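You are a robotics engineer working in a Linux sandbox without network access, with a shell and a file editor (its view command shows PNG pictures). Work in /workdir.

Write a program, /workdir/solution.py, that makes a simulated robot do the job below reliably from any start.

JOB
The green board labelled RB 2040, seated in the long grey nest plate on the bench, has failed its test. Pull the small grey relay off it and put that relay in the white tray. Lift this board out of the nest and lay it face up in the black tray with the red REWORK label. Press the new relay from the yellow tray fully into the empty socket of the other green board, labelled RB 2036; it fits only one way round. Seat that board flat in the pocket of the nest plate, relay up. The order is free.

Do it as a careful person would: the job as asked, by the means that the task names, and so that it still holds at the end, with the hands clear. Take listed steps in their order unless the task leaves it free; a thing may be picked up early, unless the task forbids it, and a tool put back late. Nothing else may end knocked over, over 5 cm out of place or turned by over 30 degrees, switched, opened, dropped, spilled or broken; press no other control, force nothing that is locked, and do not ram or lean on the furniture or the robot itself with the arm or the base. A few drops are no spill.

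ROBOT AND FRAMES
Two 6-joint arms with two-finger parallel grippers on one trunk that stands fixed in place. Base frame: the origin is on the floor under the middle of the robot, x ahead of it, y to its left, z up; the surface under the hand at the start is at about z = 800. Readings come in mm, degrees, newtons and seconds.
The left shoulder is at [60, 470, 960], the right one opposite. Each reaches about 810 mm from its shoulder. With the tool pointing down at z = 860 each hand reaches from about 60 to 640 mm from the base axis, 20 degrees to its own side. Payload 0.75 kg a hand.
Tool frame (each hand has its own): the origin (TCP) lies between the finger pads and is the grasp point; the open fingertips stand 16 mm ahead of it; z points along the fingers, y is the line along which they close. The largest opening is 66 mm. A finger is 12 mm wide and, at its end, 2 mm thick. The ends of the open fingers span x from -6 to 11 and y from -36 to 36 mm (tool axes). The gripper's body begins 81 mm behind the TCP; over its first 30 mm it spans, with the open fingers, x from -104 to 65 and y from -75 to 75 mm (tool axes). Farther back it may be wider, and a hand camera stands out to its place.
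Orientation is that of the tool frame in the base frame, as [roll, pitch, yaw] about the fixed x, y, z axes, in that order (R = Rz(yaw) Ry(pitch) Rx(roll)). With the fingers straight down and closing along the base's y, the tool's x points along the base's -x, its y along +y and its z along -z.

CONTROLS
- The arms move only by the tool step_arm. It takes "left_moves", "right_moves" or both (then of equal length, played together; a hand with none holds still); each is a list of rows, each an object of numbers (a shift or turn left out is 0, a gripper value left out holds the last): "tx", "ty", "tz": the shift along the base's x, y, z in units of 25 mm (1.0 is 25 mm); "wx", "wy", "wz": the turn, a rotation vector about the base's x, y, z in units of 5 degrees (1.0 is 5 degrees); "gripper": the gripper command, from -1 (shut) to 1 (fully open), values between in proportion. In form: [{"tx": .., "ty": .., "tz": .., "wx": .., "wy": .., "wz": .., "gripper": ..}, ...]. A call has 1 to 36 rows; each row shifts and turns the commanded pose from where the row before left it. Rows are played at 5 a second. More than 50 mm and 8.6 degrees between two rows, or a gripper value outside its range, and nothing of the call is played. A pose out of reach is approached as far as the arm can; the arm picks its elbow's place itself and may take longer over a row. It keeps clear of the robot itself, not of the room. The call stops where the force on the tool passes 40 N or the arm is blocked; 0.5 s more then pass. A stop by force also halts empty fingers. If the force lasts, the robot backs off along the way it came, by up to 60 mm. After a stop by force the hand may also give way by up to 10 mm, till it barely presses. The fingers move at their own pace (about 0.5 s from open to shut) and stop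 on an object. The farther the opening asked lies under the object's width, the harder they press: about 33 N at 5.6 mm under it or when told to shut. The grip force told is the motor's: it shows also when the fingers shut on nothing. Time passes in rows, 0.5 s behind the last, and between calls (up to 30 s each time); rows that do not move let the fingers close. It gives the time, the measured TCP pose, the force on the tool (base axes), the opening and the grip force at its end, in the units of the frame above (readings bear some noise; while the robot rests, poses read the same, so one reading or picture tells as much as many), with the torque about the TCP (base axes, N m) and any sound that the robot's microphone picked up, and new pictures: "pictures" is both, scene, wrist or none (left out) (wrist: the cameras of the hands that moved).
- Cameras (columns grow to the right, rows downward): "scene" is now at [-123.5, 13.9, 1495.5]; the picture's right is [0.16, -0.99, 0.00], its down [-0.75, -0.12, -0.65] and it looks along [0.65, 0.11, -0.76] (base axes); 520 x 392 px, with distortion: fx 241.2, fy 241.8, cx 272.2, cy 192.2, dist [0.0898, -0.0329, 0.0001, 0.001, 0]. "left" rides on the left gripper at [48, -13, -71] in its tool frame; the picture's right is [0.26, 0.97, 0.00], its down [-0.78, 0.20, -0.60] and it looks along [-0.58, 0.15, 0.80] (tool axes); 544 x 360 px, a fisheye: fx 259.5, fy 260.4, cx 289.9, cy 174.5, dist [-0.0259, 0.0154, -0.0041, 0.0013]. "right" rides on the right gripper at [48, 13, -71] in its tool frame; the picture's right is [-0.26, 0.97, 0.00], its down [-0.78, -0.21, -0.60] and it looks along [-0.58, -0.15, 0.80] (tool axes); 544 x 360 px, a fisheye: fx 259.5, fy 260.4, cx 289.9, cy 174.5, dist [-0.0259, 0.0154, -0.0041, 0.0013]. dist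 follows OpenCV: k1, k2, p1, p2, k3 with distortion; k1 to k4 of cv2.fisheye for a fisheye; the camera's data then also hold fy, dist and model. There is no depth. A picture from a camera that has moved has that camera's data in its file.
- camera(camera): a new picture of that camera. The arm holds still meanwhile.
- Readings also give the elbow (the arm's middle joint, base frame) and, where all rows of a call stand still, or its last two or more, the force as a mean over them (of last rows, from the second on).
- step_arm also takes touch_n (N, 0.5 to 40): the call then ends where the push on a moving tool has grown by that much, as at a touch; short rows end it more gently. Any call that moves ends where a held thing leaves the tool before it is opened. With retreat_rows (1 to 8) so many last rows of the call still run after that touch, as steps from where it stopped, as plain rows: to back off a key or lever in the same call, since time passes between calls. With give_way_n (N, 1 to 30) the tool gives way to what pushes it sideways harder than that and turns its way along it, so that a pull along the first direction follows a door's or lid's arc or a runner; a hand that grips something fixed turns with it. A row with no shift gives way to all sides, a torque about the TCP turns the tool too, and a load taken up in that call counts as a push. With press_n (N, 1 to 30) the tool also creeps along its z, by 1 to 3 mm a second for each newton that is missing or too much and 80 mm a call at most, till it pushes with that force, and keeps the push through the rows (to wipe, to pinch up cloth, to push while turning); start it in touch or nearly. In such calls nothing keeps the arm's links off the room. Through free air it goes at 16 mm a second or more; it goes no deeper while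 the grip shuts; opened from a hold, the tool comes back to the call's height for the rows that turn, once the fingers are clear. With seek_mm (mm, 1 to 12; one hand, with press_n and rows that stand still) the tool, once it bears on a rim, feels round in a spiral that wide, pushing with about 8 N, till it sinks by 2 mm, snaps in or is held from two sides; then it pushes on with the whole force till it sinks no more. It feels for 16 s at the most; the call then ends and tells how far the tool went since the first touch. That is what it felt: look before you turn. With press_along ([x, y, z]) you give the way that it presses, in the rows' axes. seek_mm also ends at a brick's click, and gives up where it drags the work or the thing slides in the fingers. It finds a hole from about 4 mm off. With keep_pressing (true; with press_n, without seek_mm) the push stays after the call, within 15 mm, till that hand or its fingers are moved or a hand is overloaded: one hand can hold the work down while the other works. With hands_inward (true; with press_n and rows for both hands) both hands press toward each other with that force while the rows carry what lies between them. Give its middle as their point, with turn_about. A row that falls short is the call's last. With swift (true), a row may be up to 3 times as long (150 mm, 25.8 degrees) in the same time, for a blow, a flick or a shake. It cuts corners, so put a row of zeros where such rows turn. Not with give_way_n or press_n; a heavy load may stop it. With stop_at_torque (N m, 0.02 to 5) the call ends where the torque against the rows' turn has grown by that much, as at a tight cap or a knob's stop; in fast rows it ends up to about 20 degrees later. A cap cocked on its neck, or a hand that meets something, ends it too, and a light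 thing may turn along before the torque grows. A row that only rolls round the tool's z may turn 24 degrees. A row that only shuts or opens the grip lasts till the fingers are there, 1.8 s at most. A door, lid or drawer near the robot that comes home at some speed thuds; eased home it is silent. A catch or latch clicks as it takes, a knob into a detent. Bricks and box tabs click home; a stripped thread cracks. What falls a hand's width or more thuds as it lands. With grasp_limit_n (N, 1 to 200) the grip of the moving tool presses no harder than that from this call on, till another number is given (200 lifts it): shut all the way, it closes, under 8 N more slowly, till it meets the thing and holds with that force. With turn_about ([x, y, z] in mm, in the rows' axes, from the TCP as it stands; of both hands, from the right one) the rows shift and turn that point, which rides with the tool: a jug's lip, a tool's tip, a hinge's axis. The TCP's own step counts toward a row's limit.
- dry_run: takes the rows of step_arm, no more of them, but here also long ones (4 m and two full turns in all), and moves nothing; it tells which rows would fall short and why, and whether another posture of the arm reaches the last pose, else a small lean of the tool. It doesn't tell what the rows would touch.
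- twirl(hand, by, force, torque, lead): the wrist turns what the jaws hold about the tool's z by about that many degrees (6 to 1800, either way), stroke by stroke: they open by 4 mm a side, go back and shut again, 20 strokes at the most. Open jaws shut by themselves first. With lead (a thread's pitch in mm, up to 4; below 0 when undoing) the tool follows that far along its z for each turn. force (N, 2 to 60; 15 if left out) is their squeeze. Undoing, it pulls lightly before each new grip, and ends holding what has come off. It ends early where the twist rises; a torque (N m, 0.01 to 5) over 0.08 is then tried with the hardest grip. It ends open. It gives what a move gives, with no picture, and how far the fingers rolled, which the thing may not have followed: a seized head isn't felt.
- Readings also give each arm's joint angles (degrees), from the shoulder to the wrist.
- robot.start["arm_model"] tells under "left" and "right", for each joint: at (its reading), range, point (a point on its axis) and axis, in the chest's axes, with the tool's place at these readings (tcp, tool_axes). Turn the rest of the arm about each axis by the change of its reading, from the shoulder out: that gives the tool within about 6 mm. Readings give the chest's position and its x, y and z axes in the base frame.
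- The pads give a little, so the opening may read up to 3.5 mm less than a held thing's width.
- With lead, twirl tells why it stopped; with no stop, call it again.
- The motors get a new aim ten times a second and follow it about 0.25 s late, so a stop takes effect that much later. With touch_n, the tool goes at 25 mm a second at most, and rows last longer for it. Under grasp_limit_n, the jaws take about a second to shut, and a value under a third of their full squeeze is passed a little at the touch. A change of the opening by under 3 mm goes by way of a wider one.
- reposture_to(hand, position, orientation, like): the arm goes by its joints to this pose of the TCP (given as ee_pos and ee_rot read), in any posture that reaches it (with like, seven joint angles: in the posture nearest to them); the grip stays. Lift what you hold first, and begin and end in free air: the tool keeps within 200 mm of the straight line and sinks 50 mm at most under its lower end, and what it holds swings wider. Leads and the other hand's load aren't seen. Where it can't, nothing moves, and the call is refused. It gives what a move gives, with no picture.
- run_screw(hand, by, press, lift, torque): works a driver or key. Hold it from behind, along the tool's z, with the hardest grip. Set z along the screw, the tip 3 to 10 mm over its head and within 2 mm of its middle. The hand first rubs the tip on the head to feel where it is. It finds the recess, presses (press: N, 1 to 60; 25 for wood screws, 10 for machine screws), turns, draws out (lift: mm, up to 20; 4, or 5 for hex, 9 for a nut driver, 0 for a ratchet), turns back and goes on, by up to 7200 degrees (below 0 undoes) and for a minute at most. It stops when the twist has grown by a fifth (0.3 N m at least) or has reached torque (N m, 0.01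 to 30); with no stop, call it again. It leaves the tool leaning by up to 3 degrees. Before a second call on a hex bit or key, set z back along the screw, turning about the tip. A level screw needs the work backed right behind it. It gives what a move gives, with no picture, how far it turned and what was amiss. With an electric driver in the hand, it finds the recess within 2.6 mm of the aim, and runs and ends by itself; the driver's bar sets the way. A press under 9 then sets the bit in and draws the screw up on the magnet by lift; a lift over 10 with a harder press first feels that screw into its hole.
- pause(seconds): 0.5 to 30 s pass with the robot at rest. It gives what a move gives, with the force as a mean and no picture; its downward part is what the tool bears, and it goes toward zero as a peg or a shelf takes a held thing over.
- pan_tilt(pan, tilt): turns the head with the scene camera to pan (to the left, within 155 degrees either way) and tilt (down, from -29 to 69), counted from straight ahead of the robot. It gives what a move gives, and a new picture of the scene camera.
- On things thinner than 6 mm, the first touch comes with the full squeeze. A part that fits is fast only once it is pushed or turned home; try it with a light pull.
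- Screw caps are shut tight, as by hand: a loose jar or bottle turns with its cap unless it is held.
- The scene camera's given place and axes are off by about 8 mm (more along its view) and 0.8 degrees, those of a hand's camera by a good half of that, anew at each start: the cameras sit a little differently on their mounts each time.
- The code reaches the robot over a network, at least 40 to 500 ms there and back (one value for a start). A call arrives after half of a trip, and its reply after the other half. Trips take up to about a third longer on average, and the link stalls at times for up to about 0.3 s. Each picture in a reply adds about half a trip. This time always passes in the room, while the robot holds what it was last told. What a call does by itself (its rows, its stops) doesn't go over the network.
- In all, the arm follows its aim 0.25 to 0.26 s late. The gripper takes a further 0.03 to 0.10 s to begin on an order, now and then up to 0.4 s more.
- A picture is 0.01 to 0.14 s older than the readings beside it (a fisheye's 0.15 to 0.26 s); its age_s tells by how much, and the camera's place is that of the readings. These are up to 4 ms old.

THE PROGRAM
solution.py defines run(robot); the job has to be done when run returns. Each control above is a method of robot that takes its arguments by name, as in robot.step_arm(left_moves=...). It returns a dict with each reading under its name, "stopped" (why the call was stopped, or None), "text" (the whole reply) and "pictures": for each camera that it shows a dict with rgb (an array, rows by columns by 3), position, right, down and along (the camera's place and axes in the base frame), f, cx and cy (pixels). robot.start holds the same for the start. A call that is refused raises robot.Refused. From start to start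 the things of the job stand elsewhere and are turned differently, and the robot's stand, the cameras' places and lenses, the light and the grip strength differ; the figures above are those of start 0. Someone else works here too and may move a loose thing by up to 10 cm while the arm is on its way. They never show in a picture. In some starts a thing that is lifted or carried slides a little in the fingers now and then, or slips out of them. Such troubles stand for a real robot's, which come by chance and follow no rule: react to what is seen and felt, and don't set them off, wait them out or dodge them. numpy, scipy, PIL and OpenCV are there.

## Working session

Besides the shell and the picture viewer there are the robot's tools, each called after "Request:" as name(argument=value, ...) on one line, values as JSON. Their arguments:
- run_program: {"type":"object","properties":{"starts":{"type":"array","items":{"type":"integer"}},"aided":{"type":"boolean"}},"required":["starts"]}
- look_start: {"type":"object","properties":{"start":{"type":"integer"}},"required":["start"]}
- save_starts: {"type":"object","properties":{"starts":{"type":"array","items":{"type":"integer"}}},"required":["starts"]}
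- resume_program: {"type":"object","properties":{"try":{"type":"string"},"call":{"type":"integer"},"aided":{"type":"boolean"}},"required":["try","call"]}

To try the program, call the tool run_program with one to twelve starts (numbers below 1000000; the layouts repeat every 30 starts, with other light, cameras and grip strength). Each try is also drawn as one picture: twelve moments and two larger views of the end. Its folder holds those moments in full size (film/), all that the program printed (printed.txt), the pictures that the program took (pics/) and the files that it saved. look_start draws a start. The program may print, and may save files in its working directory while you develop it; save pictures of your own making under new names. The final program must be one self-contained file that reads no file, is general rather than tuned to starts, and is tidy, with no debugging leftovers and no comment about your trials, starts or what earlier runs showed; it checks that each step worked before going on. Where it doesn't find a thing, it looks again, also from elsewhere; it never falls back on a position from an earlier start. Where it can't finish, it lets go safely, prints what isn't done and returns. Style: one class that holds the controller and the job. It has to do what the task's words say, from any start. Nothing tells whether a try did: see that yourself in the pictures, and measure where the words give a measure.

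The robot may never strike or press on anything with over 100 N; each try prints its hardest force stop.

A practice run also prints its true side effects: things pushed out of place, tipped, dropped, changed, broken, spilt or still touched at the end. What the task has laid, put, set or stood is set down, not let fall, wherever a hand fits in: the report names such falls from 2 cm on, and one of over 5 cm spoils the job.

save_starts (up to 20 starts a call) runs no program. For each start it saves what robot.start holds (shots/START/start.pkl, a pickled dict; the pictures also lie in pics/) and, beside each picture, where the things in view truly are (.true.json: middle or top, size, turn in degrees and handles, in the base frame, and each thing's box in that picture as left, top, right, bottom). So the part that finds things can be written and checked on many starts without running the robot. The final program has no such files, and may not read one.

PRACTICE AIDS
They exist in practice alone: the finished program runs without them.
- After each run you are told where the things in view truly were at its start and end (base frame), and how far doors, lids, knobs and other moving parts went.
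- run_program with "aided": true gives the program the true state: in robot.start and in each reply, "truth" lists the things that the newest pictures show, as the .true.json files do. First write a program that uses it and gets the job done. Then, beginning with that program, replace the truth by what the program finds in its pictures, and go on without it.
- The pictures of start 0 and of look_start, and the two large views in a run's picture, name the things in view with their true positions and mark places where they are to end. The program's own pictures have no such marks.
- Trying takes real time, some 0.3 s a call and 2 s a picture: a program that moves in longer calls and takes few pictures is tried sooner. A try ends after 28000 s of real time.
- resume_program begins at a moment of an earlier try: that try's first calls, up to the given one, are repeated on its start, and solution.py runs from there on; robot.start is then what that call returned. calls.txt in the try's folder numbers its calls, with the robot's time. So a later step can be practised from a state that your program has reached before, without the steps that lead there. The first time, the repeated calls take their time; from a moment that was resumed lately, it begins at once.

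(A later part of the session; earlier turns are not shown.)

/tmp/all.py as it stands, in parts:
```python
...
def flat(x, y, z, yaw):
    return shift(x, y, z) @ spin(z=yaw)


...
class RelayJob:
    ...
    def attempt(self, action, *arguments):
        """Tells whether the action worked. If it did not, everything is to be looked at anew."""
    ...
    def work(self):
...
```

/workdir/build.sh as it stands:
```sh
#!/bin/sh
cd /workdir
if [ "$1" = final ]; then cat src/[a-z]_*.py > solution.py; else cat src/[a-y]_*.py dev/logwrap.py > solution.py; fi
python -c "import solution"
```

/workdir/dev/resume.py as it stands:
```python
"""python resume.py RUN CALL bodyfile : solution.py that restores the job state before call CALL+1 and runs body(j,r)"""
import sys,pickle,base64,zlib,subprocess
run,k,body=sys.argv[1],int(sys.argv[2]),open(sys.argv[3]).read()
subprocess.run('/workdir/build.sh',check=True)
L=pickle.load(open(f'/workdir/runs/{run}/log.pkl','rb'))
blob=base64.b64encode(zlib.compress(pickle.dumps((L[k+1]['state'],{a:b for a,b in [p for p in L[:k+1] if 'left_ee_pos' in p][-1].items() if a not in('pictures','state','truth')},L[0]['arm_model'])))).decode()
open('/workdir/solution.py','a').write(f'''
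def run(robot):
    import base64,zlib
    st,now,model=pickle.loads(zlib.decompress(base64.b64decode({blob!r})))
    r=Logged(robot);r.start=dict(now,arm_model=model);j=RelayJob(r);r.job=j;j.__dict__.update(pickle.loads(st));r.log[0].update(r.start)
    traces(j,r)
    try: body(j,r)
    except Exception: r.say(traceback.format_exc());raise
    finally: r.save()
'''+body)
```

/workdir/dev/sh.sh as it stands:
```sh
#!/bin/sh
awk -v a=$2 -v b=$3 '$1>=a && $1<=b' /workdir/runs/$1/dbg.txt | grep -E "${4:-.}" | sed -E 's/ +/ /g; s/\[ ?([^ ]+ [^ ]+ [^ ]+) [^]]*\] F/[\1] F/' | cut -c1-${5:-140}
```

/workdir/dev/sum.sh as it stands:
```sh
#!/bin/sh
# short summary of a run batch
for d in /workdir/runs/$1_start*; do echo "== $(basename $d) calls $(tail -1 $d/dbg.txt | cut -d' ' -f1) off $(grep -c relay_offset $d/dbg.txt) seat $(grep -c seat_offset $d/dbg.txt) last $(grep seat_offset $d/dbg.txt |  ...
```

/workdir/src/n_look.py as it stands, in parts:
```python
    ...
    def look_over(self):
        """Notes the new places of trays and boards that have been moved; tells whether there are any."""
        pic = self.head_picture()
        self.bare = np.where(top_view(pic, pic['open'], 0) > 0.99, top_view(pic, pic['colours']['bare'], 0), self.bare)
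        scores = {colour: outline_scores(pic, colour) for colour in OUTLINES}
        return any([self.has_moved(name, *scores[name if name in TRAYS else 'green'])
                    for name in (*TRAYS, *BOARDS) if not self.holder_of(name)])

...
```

Request:
run_program(starts=[28,58,88,57], aided=true)

```text
start 28: the program ran to its end; ended at 736 s after 279 calls; force stops 0; side effects: none; picture: runs/027_start28/film.png
truly, at the start (base frame, mm): relay board middle [550.0, -75.0, 816.0], turned 90.0 degrees; weighing tray middle [348.0, -73.0, 817.0], turned -178.0 degrees; rework tray top [359.0, -322.0, 804.0], turned 92.0 degrees; empty-socket board middle [321.0, 98.0, 806.0], turned -18.0 degrees; grey nest pocket top [550.0, -75.0, 809.0], turned 90.0 degrees; rework tray middle [359.0, -322.0, 811.0], turned 92.0 degrees; plug-in relay middle [495.0, 180.0, 810.0], turned 90.0 degrees; relay tray middle [480.0, 205.0, 809.0], turned 90.0 degrees; nest plate middle [550.0, -105.0, 812.0], turned 90.0 degrees; lid valve lever middle [602.0, -445.0, 896.0], turned to -25.0 degrees (shut -25.0, open 25.0)
truly, at the end (base frame, mm): relay board middle [362.0, -328.0, 810.0], turned 92.0 degrees; plug-in relay middle [348.0, -61.0, 810.0], turned 91.0 degrees; weighing tray middle [348.0, -73.0, 817.0], turned -178.0 degrees; rework tray top [359.0, -322.0, 804.0], turned 92.0 degrees; empty-socket board middle [546.0, -75.0, 816.0], turned 91.0 degrees; grey nest pocket top [546.0, -75.0, 809.0], turned 90.0 degrees; rework tray middle [359.0, -322.0, 811.0], turned 92.0 degrees; lid valve lever middle [602.0, -445.0, 896.0], turned to -25.0 degrees (shut -25.0, open 25.0); start button middle [605.0, 547.0, 860.0],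 slid to -0.0 (shut 0.0, open 4.0); relay tray middle [480.0, 205.0, 809.0], turned 90.0 degrees; reset button middle [605.0, 605.0, 860.0], slid to -0.0 (shut 0.0, open 4.0); tool drawer middle [458.0, -410.0, 617.0], slid to 0.0 (shut 0.0, open 380.0)
truly, parts that move: lid valve lever turns from -25 (shut) to 25 (open) degrees: -25 at the start, -25 to -25 on the way, -25 at the end; start button slides from 0 (shut) to 4 (open) mm: -0 at the start, -0 to -0 on the way, -0 at the end; reset button slides from 0 (shut) to 4 (open) mm: -0 at the start, -0 to -0 on the way, -0 at the end; tool drawer slides from 0 (shut) to 380 (open) mm: 0 at the start, 0 to 0 on the way, 0 at the end; acrylic lid turns from 0 (shut) to 80 (open) degrees: -0 at the start, -0 to -0 on the way, -0 at the end; inner clamp bar turns from 0 (shut) to 88 (open) degrees: 0 at the start, 0 to 0 on the way, 0 at the end; inner toggle clamp turns from 0 (shut) to 58 (open) degrees: -0 at the start, -0 to -0 on the way, -0 at the end; emergency stop button slides from 0 (shut) to 8 (open) mm: 0 at the start, 0 to 0 on the way, 0 at the end
Trouble: board RB 2040 slipped out of the right hand
Trouble: board RB 2040 slipped out of the right hand
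Trouble: the old board is not known to be out of the nest
Trouble: the old board is not known to be out of the nest
Trouble: the right hand did not get hold of board RB 2040
Done: putting the old relay in the white tray
Done: laying board RB 2040 in the black tray
Done: pressing the new relay into board RB 2036
Done: seating board RB 2036 in the nest

start 58: the program ran to its end; ended at 508 s after 196 calls; force stops 0; side effects: none; picture: runs/027_start58/film.png
truly, at the start (base frame, mm): relay board middle [550.0, -75.0, 816.0], turned 90.0 degrees; plug-in relay middle [546.0, -57.0, 820.0], turned 90.0 degrees; weighing tray middle [348.0, -73.0, 817.0], turned -178.0 degrees; rework tray top [359.0, -322.0, 804.0], turned 92.0 degrees; empty-socket board middle [321.0, 98.0, 806.0], turned -18.0 degrees; grey nest pocket top [550.0, -75.0, 809.0], turned 90.0 degrees; rework tray middle [359.0, -322.0, 811.0], turned 92.0 degrees; plug-in relay middle [495.0, 180.0, 810.0], turned 90.0 degrees; relay tray middle [480.0, 205.0, 809.0], turned 90.0 degrees; nest plate middle [550.0, -105.0, 812.0], turned 90.0 degrees
truly, at the end (base frame, mm): relay board middle [366.0, -273.0, 810.0], turned 91.0 degrees; plug-in relay middle [354.0, -59.0, 810.0], turned 91.0 degrees; weighing tray middle [348.0, -73.0, 817.0], turned -178.0 degrees; rework tray top [359.0, -322.0, 804.0], turned 92.0 degrees; empty-socket board middle [551.0, -72.0, 816.0], turned 91.0 degrees; grey nest pocket top [551.0, -71.0, 809.0], turned 90.0 degrees; rework tray middle [359.0, -322.0, 811.0], turned 92.0 degrees; lid valve lever middle [602.0, -445.0, 896.0], turned to -25.0 degrees (shut -25.0, open 25.0); start button middle [605.0, 547.0, 860.0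], slid to -0.0 (shut 0.0, open 4.0); relay tray middle [480.0, 205.0, 809.0], turned 90.0 degrees; reset button middle [605.0, 605.0, 860.0], slid to -0.0 (shut 0.0, open 4.0); tool drawer middle [458.0, -410.0, 617.0], slid to 0.0 (shut 0.0, open 380.0)
truly, parts that move: start button slides from 0 (shut) to 4 (open) mm: -0 at the start, -0 to -0 on the way, -0 at the end; reset button slides from 0 (shut) to 4 (open) mm: -0 at the start, -0 to -0 on the way, -0 at the end; lid valve lever turns from -25 (shut) to 25 (open) degrees: -25 at the start, -25 to -25 on the way, -25 at the end; tool drawer slides from 0 (shut) to 380 (open) mm: 0 at the start, 0 to 0 on the way, 0 at the end; acrylic lid turns from 0 (shut) to 80 (open) degrees: -0 at the start, -0 to -0 on the way, -0 at the end; inner clamp bar turns from 0 (shut) to 88 (open) degrees: 0 at the start, 0 to 0 on the way, 0 at the end; inner toggle clamp turns from 0 (shut) to 58 (open) degrees: -0 at the start, -0 to -0 on the way, -0 at the end; spares drawer slides from 0 (shut) to 380 (open) mm: 0 at the start, 0 to 0 on the way, 0 at the end
Done: putting the old relay in the white tray
Done: laying board RB 2040 in the black tray
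Done: pressing the new relay into board RB 2036
Done: seating board RB 2036 in the nest

start 88: the program ran to its end; ended at 527 s after 197 calls; force stops 0; side effects: none; picture: runs/027_start88/film.png
truly, at the start (base frame, mm): relay board middle [550.0, -75.0, 816.0], turned 90.0 degrees; plug-in relay middle [546.0, -57.0, 820.0], turned 90.0 degrees; weighing tray middle [348.0, -73.0, 817.0], turned -178.0 degrees; rework tray top [359.0, -322.0, 804.0], turned 92.0 degrees; empty-socket board middle [321.0, 98.0, 806.0], turned -18.0 degrees; grey nest pocket top [550.0, -75.0, 809.0], turned 90.0 degrees; plug-in relay middle [495.0, 180.0, 810.0], turned 90.0 degrees; relay tray middle [480.0, 205.0, 809.0], turned 90.0 degrees; rework tray middle [359.0, -322.0, 811.0], turned 92.0 degrees; nest plate middle [550.0, -105.0, 812.0], turned 90.0 degrees; lid valve lever middle [602.0, -445.0, 896.0], turned to -25.0 degrees (shut -25.0, open 25.0)
truly, at the end (base frame, mm): relay board middle [365.0, -267.0, 810.0], turned 94.0 degrees; plug-in relay middle [356.0, -60.0, 810.0], turned 90.0 degrees; weighing tray middle [348.0, -73.0, 817.0], turned -178.0 degrees; rework tray top [359.0, -322.0, 804.0], turned 92.0 degrees; empty-socket board middle [550.0, -74.0, 816.0], turned 90.0 degrees; grey nest pocket top [550.0, -74.0, 809.0], turned 90.0 degrees; rework tray middle [359.0, -322.0, 811.0], turned 92.0 degrees; lid valve lever middle [602.0, -445.0, 896.0], turned to -25.0 degrees (shut -25.0, open 25.0); start button middle [605.0, 547.0, 860.0], slid to -0.0 (shut 0.0, open 4.0); relay tray middle [480.0, 205.0, 809.0], turned 90.0 degrees; reset button middle [605.0, 605.0, 860.0], slid to -0.0 (shut 0.0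, open 4.0); tool drawer middle [458.0, -410.0, 617.0], slid to 0.0 (shut 0.0, open 380.0)
truly, parts that move: lid valve lever turns from -25 (shut) to 25 (open) degrees: -25 at the start, -25 to -25 on the way, -25 at the end; start button slides from 0 (shut) to 4 (open) mm: -0 at the start, -0 to -0 on the way, -0 at the end; reset button slides from 0 (shut) to 4 (open) mm: -0 at the start, -0 to -0 on the way, -0 at the end; tool drawer slides from 0 (shut) to 380 (open) mm: 0 at the start, 0 to 0 on the way, 0 at the end; acrylic lid turns from 0 (shut) to 80 (open) degrees: -0 at the start, -0 to -0 on the way, -0 at the end; inner clamp bar turns from 0 (shut) to 88 (open) degrees: 0 at the start, 0 to 0 on the way, 0 at the end; inner toggle clamp turns from 0 (shut) to 58 (open) degrees: -0 at the start, -0 to -0 on the way, -0 at the end; outer clamp bar turns from 0 (shut) to 88 (open) degrees: 0 at the start, 0 to 0 on the way, 0 at the end
Done: putting the old relay in the white tray
Done: laying board RB 2040 in the black tray
Done: pressing the new relay into board RB 2036
Done: seating board RB 2036 in the nest

start 57: the program ran to its end; ended at 598 s after 211 calls; force stops 0; side effects: none; picture: runs/027_start57/film.png
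truly, at the start (base frame, mm): relay board middle [500.0, -99.0, 816.0], turned 90.0 degrees; plug-in relay middle [496.0, -81.0, 820.0], turned 90.0 degrees; weighing tray middle [320.0, -99.0, 817.0], turned 90.0 degrees; rework tray top [296.0, -383.0, 804.0], turned 86.0 degrees; empty-socket board middle [270.0, 161.0, 806.0], turned -113.0 degrees; grey nest pocket top [500.0, -99.0, 809.0], turned 90.0 degrees; rework tray middle [296.0, -383.0, 811.0], turned 86.0 degrees; nest plate middle [500.0, -129.0, 812.0], turned 90.0 degrees; plug-in relay middle [445.0, 156.0, 810.0], turned 90.0 degrees; relay tray middle [430.0, 181.0, 809.0], turned 90.0 degrees; lid valve lever middle [552.0, -445.0, 896.0], turned to -25.0 degrees (shut -25.0, open 25.0)
truly, at the end (base frame, mm): relay board middle [295.0, -332.0, 810.0], turned -98.0 degrees; plug-in relay middle [335.0, -101.0, 810.0], turned -164.0 degrees; weighing tray middle [320.0, -99.0, 817.0], turned 90.0 degrees; rework tray top [296.0, -383.0, 804.0], turned 86.0 degrees; empty-socket board middle [499.0, -98.0, 816.0], turned 90.0 degrees; grey nest pocket top [500.0, -98.0, 809.0], turned 90.0 degrees; rework tray middle [296.0, -383.0, 811.0], turned 86.0 degrees; lid valve lever middle [552.0, -445.0, 896.0], turned to -25.0 degrees (shut -25.0, open 25.0); start button middle [555.0, 547.0, 860.0], slid to -0.0 (shut 0.0, open 4.0); reset button middle [555.0, 605.0, 860.0], slid to -0.0 (shut 0.0, open 4.0); relay tray middle [430.0, 181.0, 809.0], turned 90.0 degrees; emergency stop button middle [620.0, 555.0, 878.0], slid to 0.0 (shut 0.0, open 8.0); tool drawer middle [408.0, -410.0, 617.0], slid to 0.0 (shut 0.0, open 380.0); mode dial middle [580.0, 680.0, 864.0], turned to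 0.0 degrees (shut 0.0, open 120.0)
truly, parts that move: lid valve lever turns from -25 (shut) to 25 (open) degrees: -25 at the start, -25 to -25 on the way, -25 at the end; start button slides from 0 (shut) to 4 (open) mm: -0 at the start, -0 to -0 on the way, -0 at the end; reset button slides from 0 (shut) to 4 (open) mm: -0 at the start, -0 to -0 on the way, -0 at the end; emergency stop button slides from 0 (shut) to 8 (open) mm: 0 at the start, 0 to 0 on the way, 0 at the end; tool drawer slides from 0 (shut) to 380 (open) mm: 0 at the start, 0 to 0 on the way, 0 at the end; mode dial turns from 0 (shut) to 120 (open) degrees: 0 at the start, 0 to 0 on the way, 0 at the end; acrylic lid turns from 0 (shut) to 80 (open) degrees: -0 at the start, -0 to -0 on the way, -0 at the end; inner clamp bar turns from 0 (shut) to 88 (open) degrees: 0 at the start, 0 to 0 on the way, 0 at the end
Done: putting the old relay in the white tray
Done: laying board RB 2040 in the black tray
Done: pressing the new relay into board RB 2036
Done: seating board RB 2036 in the nest
```

```bash
cd /workdir && dev/sum.sh 027 120 12; for s in 28 58; do echo == $s; dev/sh.sh 027_start$s 0 400 'plan_|TROUBLE| pick ' 130 | uniq -f1| head -32; done; dev/sh.sh 027_start28 0 400 'TRUE OB' 60 | tr '\n' ';' | sed 's/TRUE OB//g'
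```

```text
== 027_start28 calls 279 off 4 seat 7 last  (0.7,0.2,-0.2 y0.3 t0.4) 
77 STOP stopped in row 9 (right hand): the held thing left the tool; the commanded pose is now the measured one ['take_o
77 TROUBLE move board RB 2040 slipped out of the right hand
97 STOP stopped in row 12 (right hand): the held thing left the tool; the commanded pose is now the measured one ['take_
97 TROUBLE move board RB 2040 slipped out of the right hand
145 TROUBLE seat_new_board the old board is not known to be out of the nest
146 TROUBLE seat_new_board the old board is not known to be out of the nest
181 TROUBLE pick the right hand did not get hold of board RB 2040
== 027_start57 calls 211 off 4 seat 7 last  (0.3,0.7,-0.3 y0.0 t0.8) 
== 027_start58 calls 196 off 4 seat 7 last  (-0.3,-0.3,-0.3 y0.7 t0.1) 
== 027_start88 calls 197 off 5 seat 6 last  (0.6,-0.5,-0.5 y0.4 t0.1) 
== 28
13 plan_pull -> (544.3,-71.1,811.6 y89.7 t0.0) right H(18.0,4.0,9.8 y180 p32 r0) H(41.0,22.0,0.0 y60 p42 r0) 
30 pick right OB H(18.0,4.0,9.8 y180 p32 r0) -> 11.70
44 plan_carry the old relay .. -> right H(0.4,0.2,-4.5 y180 p32 r-0) (337.8,-62.1,816.0 y93.0 t0.0) True 
67 plan_carry OB .. -> right H(18.1,4.0,3.4 y90 p32 r-0) (348.4,-277.1,805.6 y93.0 t0.0) True 
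76 pick right OB H(18.1,4.0,3.4 y90 p32 r-0) -> 31.70
77 TROUBLE move board RB 2040 slipped out of the right hand
86 plan_carry OB .. -> right H(18.1,4.0,3.4 y-90 p-32 r0) (348.4,-277.1,805.6 y93.0 t0.0) True 
96 pick right OB H(18.1,4.0,3.4 y-90 p-32 r0) -> 31.80
97 TROUBLE move board RB 2040 slipped out of the right hand
108 plan_carry the new relay .. -> left H(0.0,0.0,-5.4 y0 p16 r0) (338.1,89.8,813.1 y-18.2 t0.0) True 
119 pick left the new relay H(0.0,0.0,-5.4 y0 p16 r0) -> 11.60
145 TROUBLE seat_new_board the old board is not known to be out of the nest
153 plan_carry OB .. -> right H(18.1,4.0,2.8 y90 p24 r-0) (348.4,-277.1,805.6 y93.0 t0.0) True 
181 TROUBLE pick the right hand did not get hold of board RB 2040
190 plan_carry OB .. -> right H(18.1,4.0,3.4 y180 p32 r0) (351.0,-327.0,805.6 y93.0 t0.0) True 
200 pick right OB H(18.1,4.0,3.4 y180 p32 r0) -> 16.20
219 plan_carry NB .. -> left H(18.0,4.0,7.2 y90 p0 r0) (360.0,40.0,801.6 y0.0 t0.0) False 
226 pick left NB H(18.0,4.0,7.2 y90 p0 r0) -> 27.10
238 plan_carry NB .. -> right H(18.0,4.0,9.8 y0 p-32 r0) (544.3,-71.1,811.6 y89.7 t0.0) True 
253 pick right NB H(18.0,4.0,9.8 y0 p-32 r0) -> 12.00
== 58
13 plan_pull -> (543.9,-72.1,808.6 y89.4 t0.0) right H(18.0,4.0,9.8 y180 p32 r0) H(41.0,22.0,0.0 y60 p42 r0) 
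32 pick right OB H(18.0,4.0,9.8 y180 p32 r0) -> 11.50
46 plan_carry the old relay .. -> right H(-0.1,0.2,-4.6 y180 p32 r-1) (347.9,-58.2,816.0 y90.0 t0.0) True 
65 plan_carry OB .. -> right H(18.1,4.0,2.8 y90 p24 r-0) (357.9,-265.7,805.6 y90.0 t0.0) True 
75 pick right OB H(18.1,4.0,2.8 y90 p24 r-0) -> 31.60
97 plan_carry the new relay .. -> left H(0.0,0.0,-5.4 y0 p16 r0) (336.7,87.9,813.2 y-18.7 t0.0) True 
106 pick left the new relay H(0.0,0.0,-5.4 y0 p16 r0) -> 11.60
133 plan_carry NB .. -> right H(18.0,4.0,9.2 y90 p-24 r0) (520.0,-220.0,804.6 y-150.0 t0.0) False 
145 pick right NB H(18.0,4.0,9.2 y90 p-24 r0) -> 26.60
157 plan_carry NB .. -> right H(18.0,4.0,9.8 y-90 p-32 r0) (543.9,-72.1,808.6 y89.4 t0.0) True 
170 pick right NB H(18.0,4.0,9.8 y-90 p-32 r0) -> 26.90
0  550 -75 816 90 0;37  549 -75 817 90 2;75  549 -74 816 90 0;77  547 -76 817 89 3;91  548 -76 816 90 0;97  543 -71 819 91 5;162  544 -71 818 92 2;163  546 -59 818 90 2;164  547 -64 818 90 2;199  548 -62 818 91 2;200  546 -62 818 90 2;201  549 -63 861 89 2;202  354 -327 864 90 4;205  365 -327 830 92 1;206  363 -327 810 92 0;
```

```bash
cd /workdir && cat > /tmp/body.py <<'EOF'
def body(j,r):
    j.look_over()
    j.attempt(j.carry,'right',flat(340,200,801.6,180))
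    j.survey=lambda: None
    j.work()
EOF
python dev/resume.py 026_start28 19 /tmp/body.py
```

```text
(no output)
```

Request:
resume_program(try="026_start28", call=19, aided=true)

```text
start 28: the program ran to its end; ended at 579 s after 196 calls; force stops 0; side effects: none; picture: runs/028_start28/film.png
truly, at the start (base frame, mm): relay board middle [550.0, -75.0, 816.0], turned 90.0 degrees; weighing tray middle [348.0, -73.0, 817.0], turned -178.0 degrees; rework tray top [359.0, -322.0, 804.0], turned 92.0 degrees; empty-socket board middle [321.0, 98.0, 806.0], turned -18.0 degrees; grey nest pocket top [550.0, -75.0, 809.0], turned 90.0 degrees; rework tray middle [359.0, -322.0, 811.0], turned 92.0 degrees; plug-in relay middle [495.0, 180.0, 810.0], turned 90.0 degrees; relay tray middle [480.0, 205.0, 809.0], turned 90.0 degrees; nest plate middle [550.0, -105.0, 812.0], turned 90.0 degrees; lid valve lever middle [602.0, -445.0, 896.0], turned to -25.0 degrees (shut -25.0, open 25.0)
truly, at the end (base frame, mm): relay board middle [353.0, -280.0, 810.0], turned 94.0 degrees; plug-in relay middle [334.0, -76.0, 810.0], turned 128.0 degrees; weighing tray middle [348.0, -73.0, 817.0], turned -178.0 degrees; rework tray top [359.0, -322.0, 804.0], turned 92.0 degrees; empty-socket board middle [552.0, -73.0, 816.0], turned 90.0 degrees; grey nest pocket top [552.0, -74.0, 809.0], turned 90.0 degrees; rework tray middle [359.0, -322.0, 811.0], turned 92.0 degrees; lid valve lever middle [602.0, -445.0, 896.0], turned to -25.0 degrees (shut -25.0, open 25.0); start button middle [605.0, 547.0, 860.0], slid to -0.0 (shut 0.0, open 4.0); relay tray middle [480.0, 205.0, 809.0], turned 90.0 degrees; reset button middle [605.0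, 605.0, 860.0], slid to -0.0 (shut 0.0, open 4.0); tool drawer middle [458.0, -410.0, 617.0], slid to 0.0 (shut 0.0, open 380.0)
truly, parts that move: lid valve lever turns from -25 (shut) to 25 (open) degrees: -25 at the start, -25 to -25 on the way, -25 at the end; start button slides from 0 (shut) to 4 (open) mm: -0 at the start, -0 to -0 on the way, -0 at the end; reset button slides from 0 (shut) to 4 (open) mm: -0 at the start, -0 to -0 on the way, -0 at the end; tool drawer slides from 0 (shut) to 380 (open) mm: 0 at the start, 0 to 0 on the way, 0 at the end; acrylic lid turns from 0 (shut) to 80 (open) degrees: -0 at the start, -0 to -0 on the way, -0 at the end; inner clamp bar turns from 0 (shut) to 88 (open) degrees: 0 at the start, 0 to 0 on the way, 0 at the end; inner toggle clamp turns from 0 (shut) to 58 (open) degrees: -0 at the start, -0 to -0 on the way, -0 at the end; spares drawer slides from 0 (shut) to 380 (open) mm: 0 at the start, 0 to 0 on the way, 0 at the end
Trouble: the old relay has come off its board
Done: putting the old relay in the white tray
Done: laying board RB 2040 in the black tray
Done: pressing the new relay into board RB 2036
Done: seating board RB 2036 in the nest
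```

```bash
cd /workdir && for d in runs/0{16,17,18,19,20,21,23,24,26,27}_start*; do [ -f $d/dbg.txt ] && grep -E "left the tool" $d/dbg.txt | while read k rest; do if ! grep -qE "^($k|$((k-1))) DROP" $d/dbg.txt; then echo "$(basename $d) $k $(echo $rest | cut -c14-35) | $(awk -v k=$k '$1<k && $2=="pick"' $d/dbg.txt | tail -1 | cut -c1-60) | $(awk -v k=$k '$1<k && $2=="TRUE" && $3=="OB"' $d/dbg.txt | tail -1 | cut -d' ' -f6-) > $(awk -v k=$k '$1==k && $2=="TRUE" && $3!="relay"' $d/dbg.txt | cut -d' ' -f6-)"; fi; done; done
```

```text
016_start1 183 in row 12 (left hand): | 182 pick left NB H(18.0,4.0,9.8 y0 p32 r0) ->  11.30 | OB 358 -154 810 85 0 > NB 351 263 806 53 0
016_start4 125 in row 14 (left hand): | 124 pick left NB H(18.0,4.0,7.2 y0 p0 r0) ->  11.20 | OB 319 -1 810 -90 0 > NB 305 448 806 5 0
019_start4 25 in row 14 (left hand): | 23 pick left OB H(18.0,4.0,7.9 y0 p-8 r0) ->  11.50 | OB 500 194 838 90 1 > OB 475 171 818 71 3
019_start4 160 in row 14 (left hand): | 159 pick left NB H(18.0,4.0,7.2 y0 p0 r0) ->  11.30 | OB 313 2 810 -87 0 > NB 296 454 806 17 0
020_start18 24 in row 18 (left hand): | 22 pick left OB H(18.0,4.0,8.5 y0 p16 r0) ->  11.80 | OB 498 107 853 89 1 > OB 430 26 819 109 17
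026_start25 139 in row 11 (left hand): | 138 pick left NB H(18.0,4.0,9.8 y90 p32 r-0) ->  27.10 | OB 339 -153 810 93 0 > NB 355 249 806 -156 0
027_start28 77 in row 9 (right hand): | 76 pick right OB H(18.1,4.0,3.4 y90 p32 r-0) ->  31.70 | OB 549 -74 816 90 0 > OB 547 -76 817 89 3
027_start28 97 in row 12 (right hand) | 96 pick right OB H(18.1,4.0,3.4 y-90 p-32 r0) ->  31.80 | OB 548 -76 816 90 0 > OB 543 -71 819 91 5
```

```bash
cd /workdir && ./build.sh
```

```text
(no output)
```

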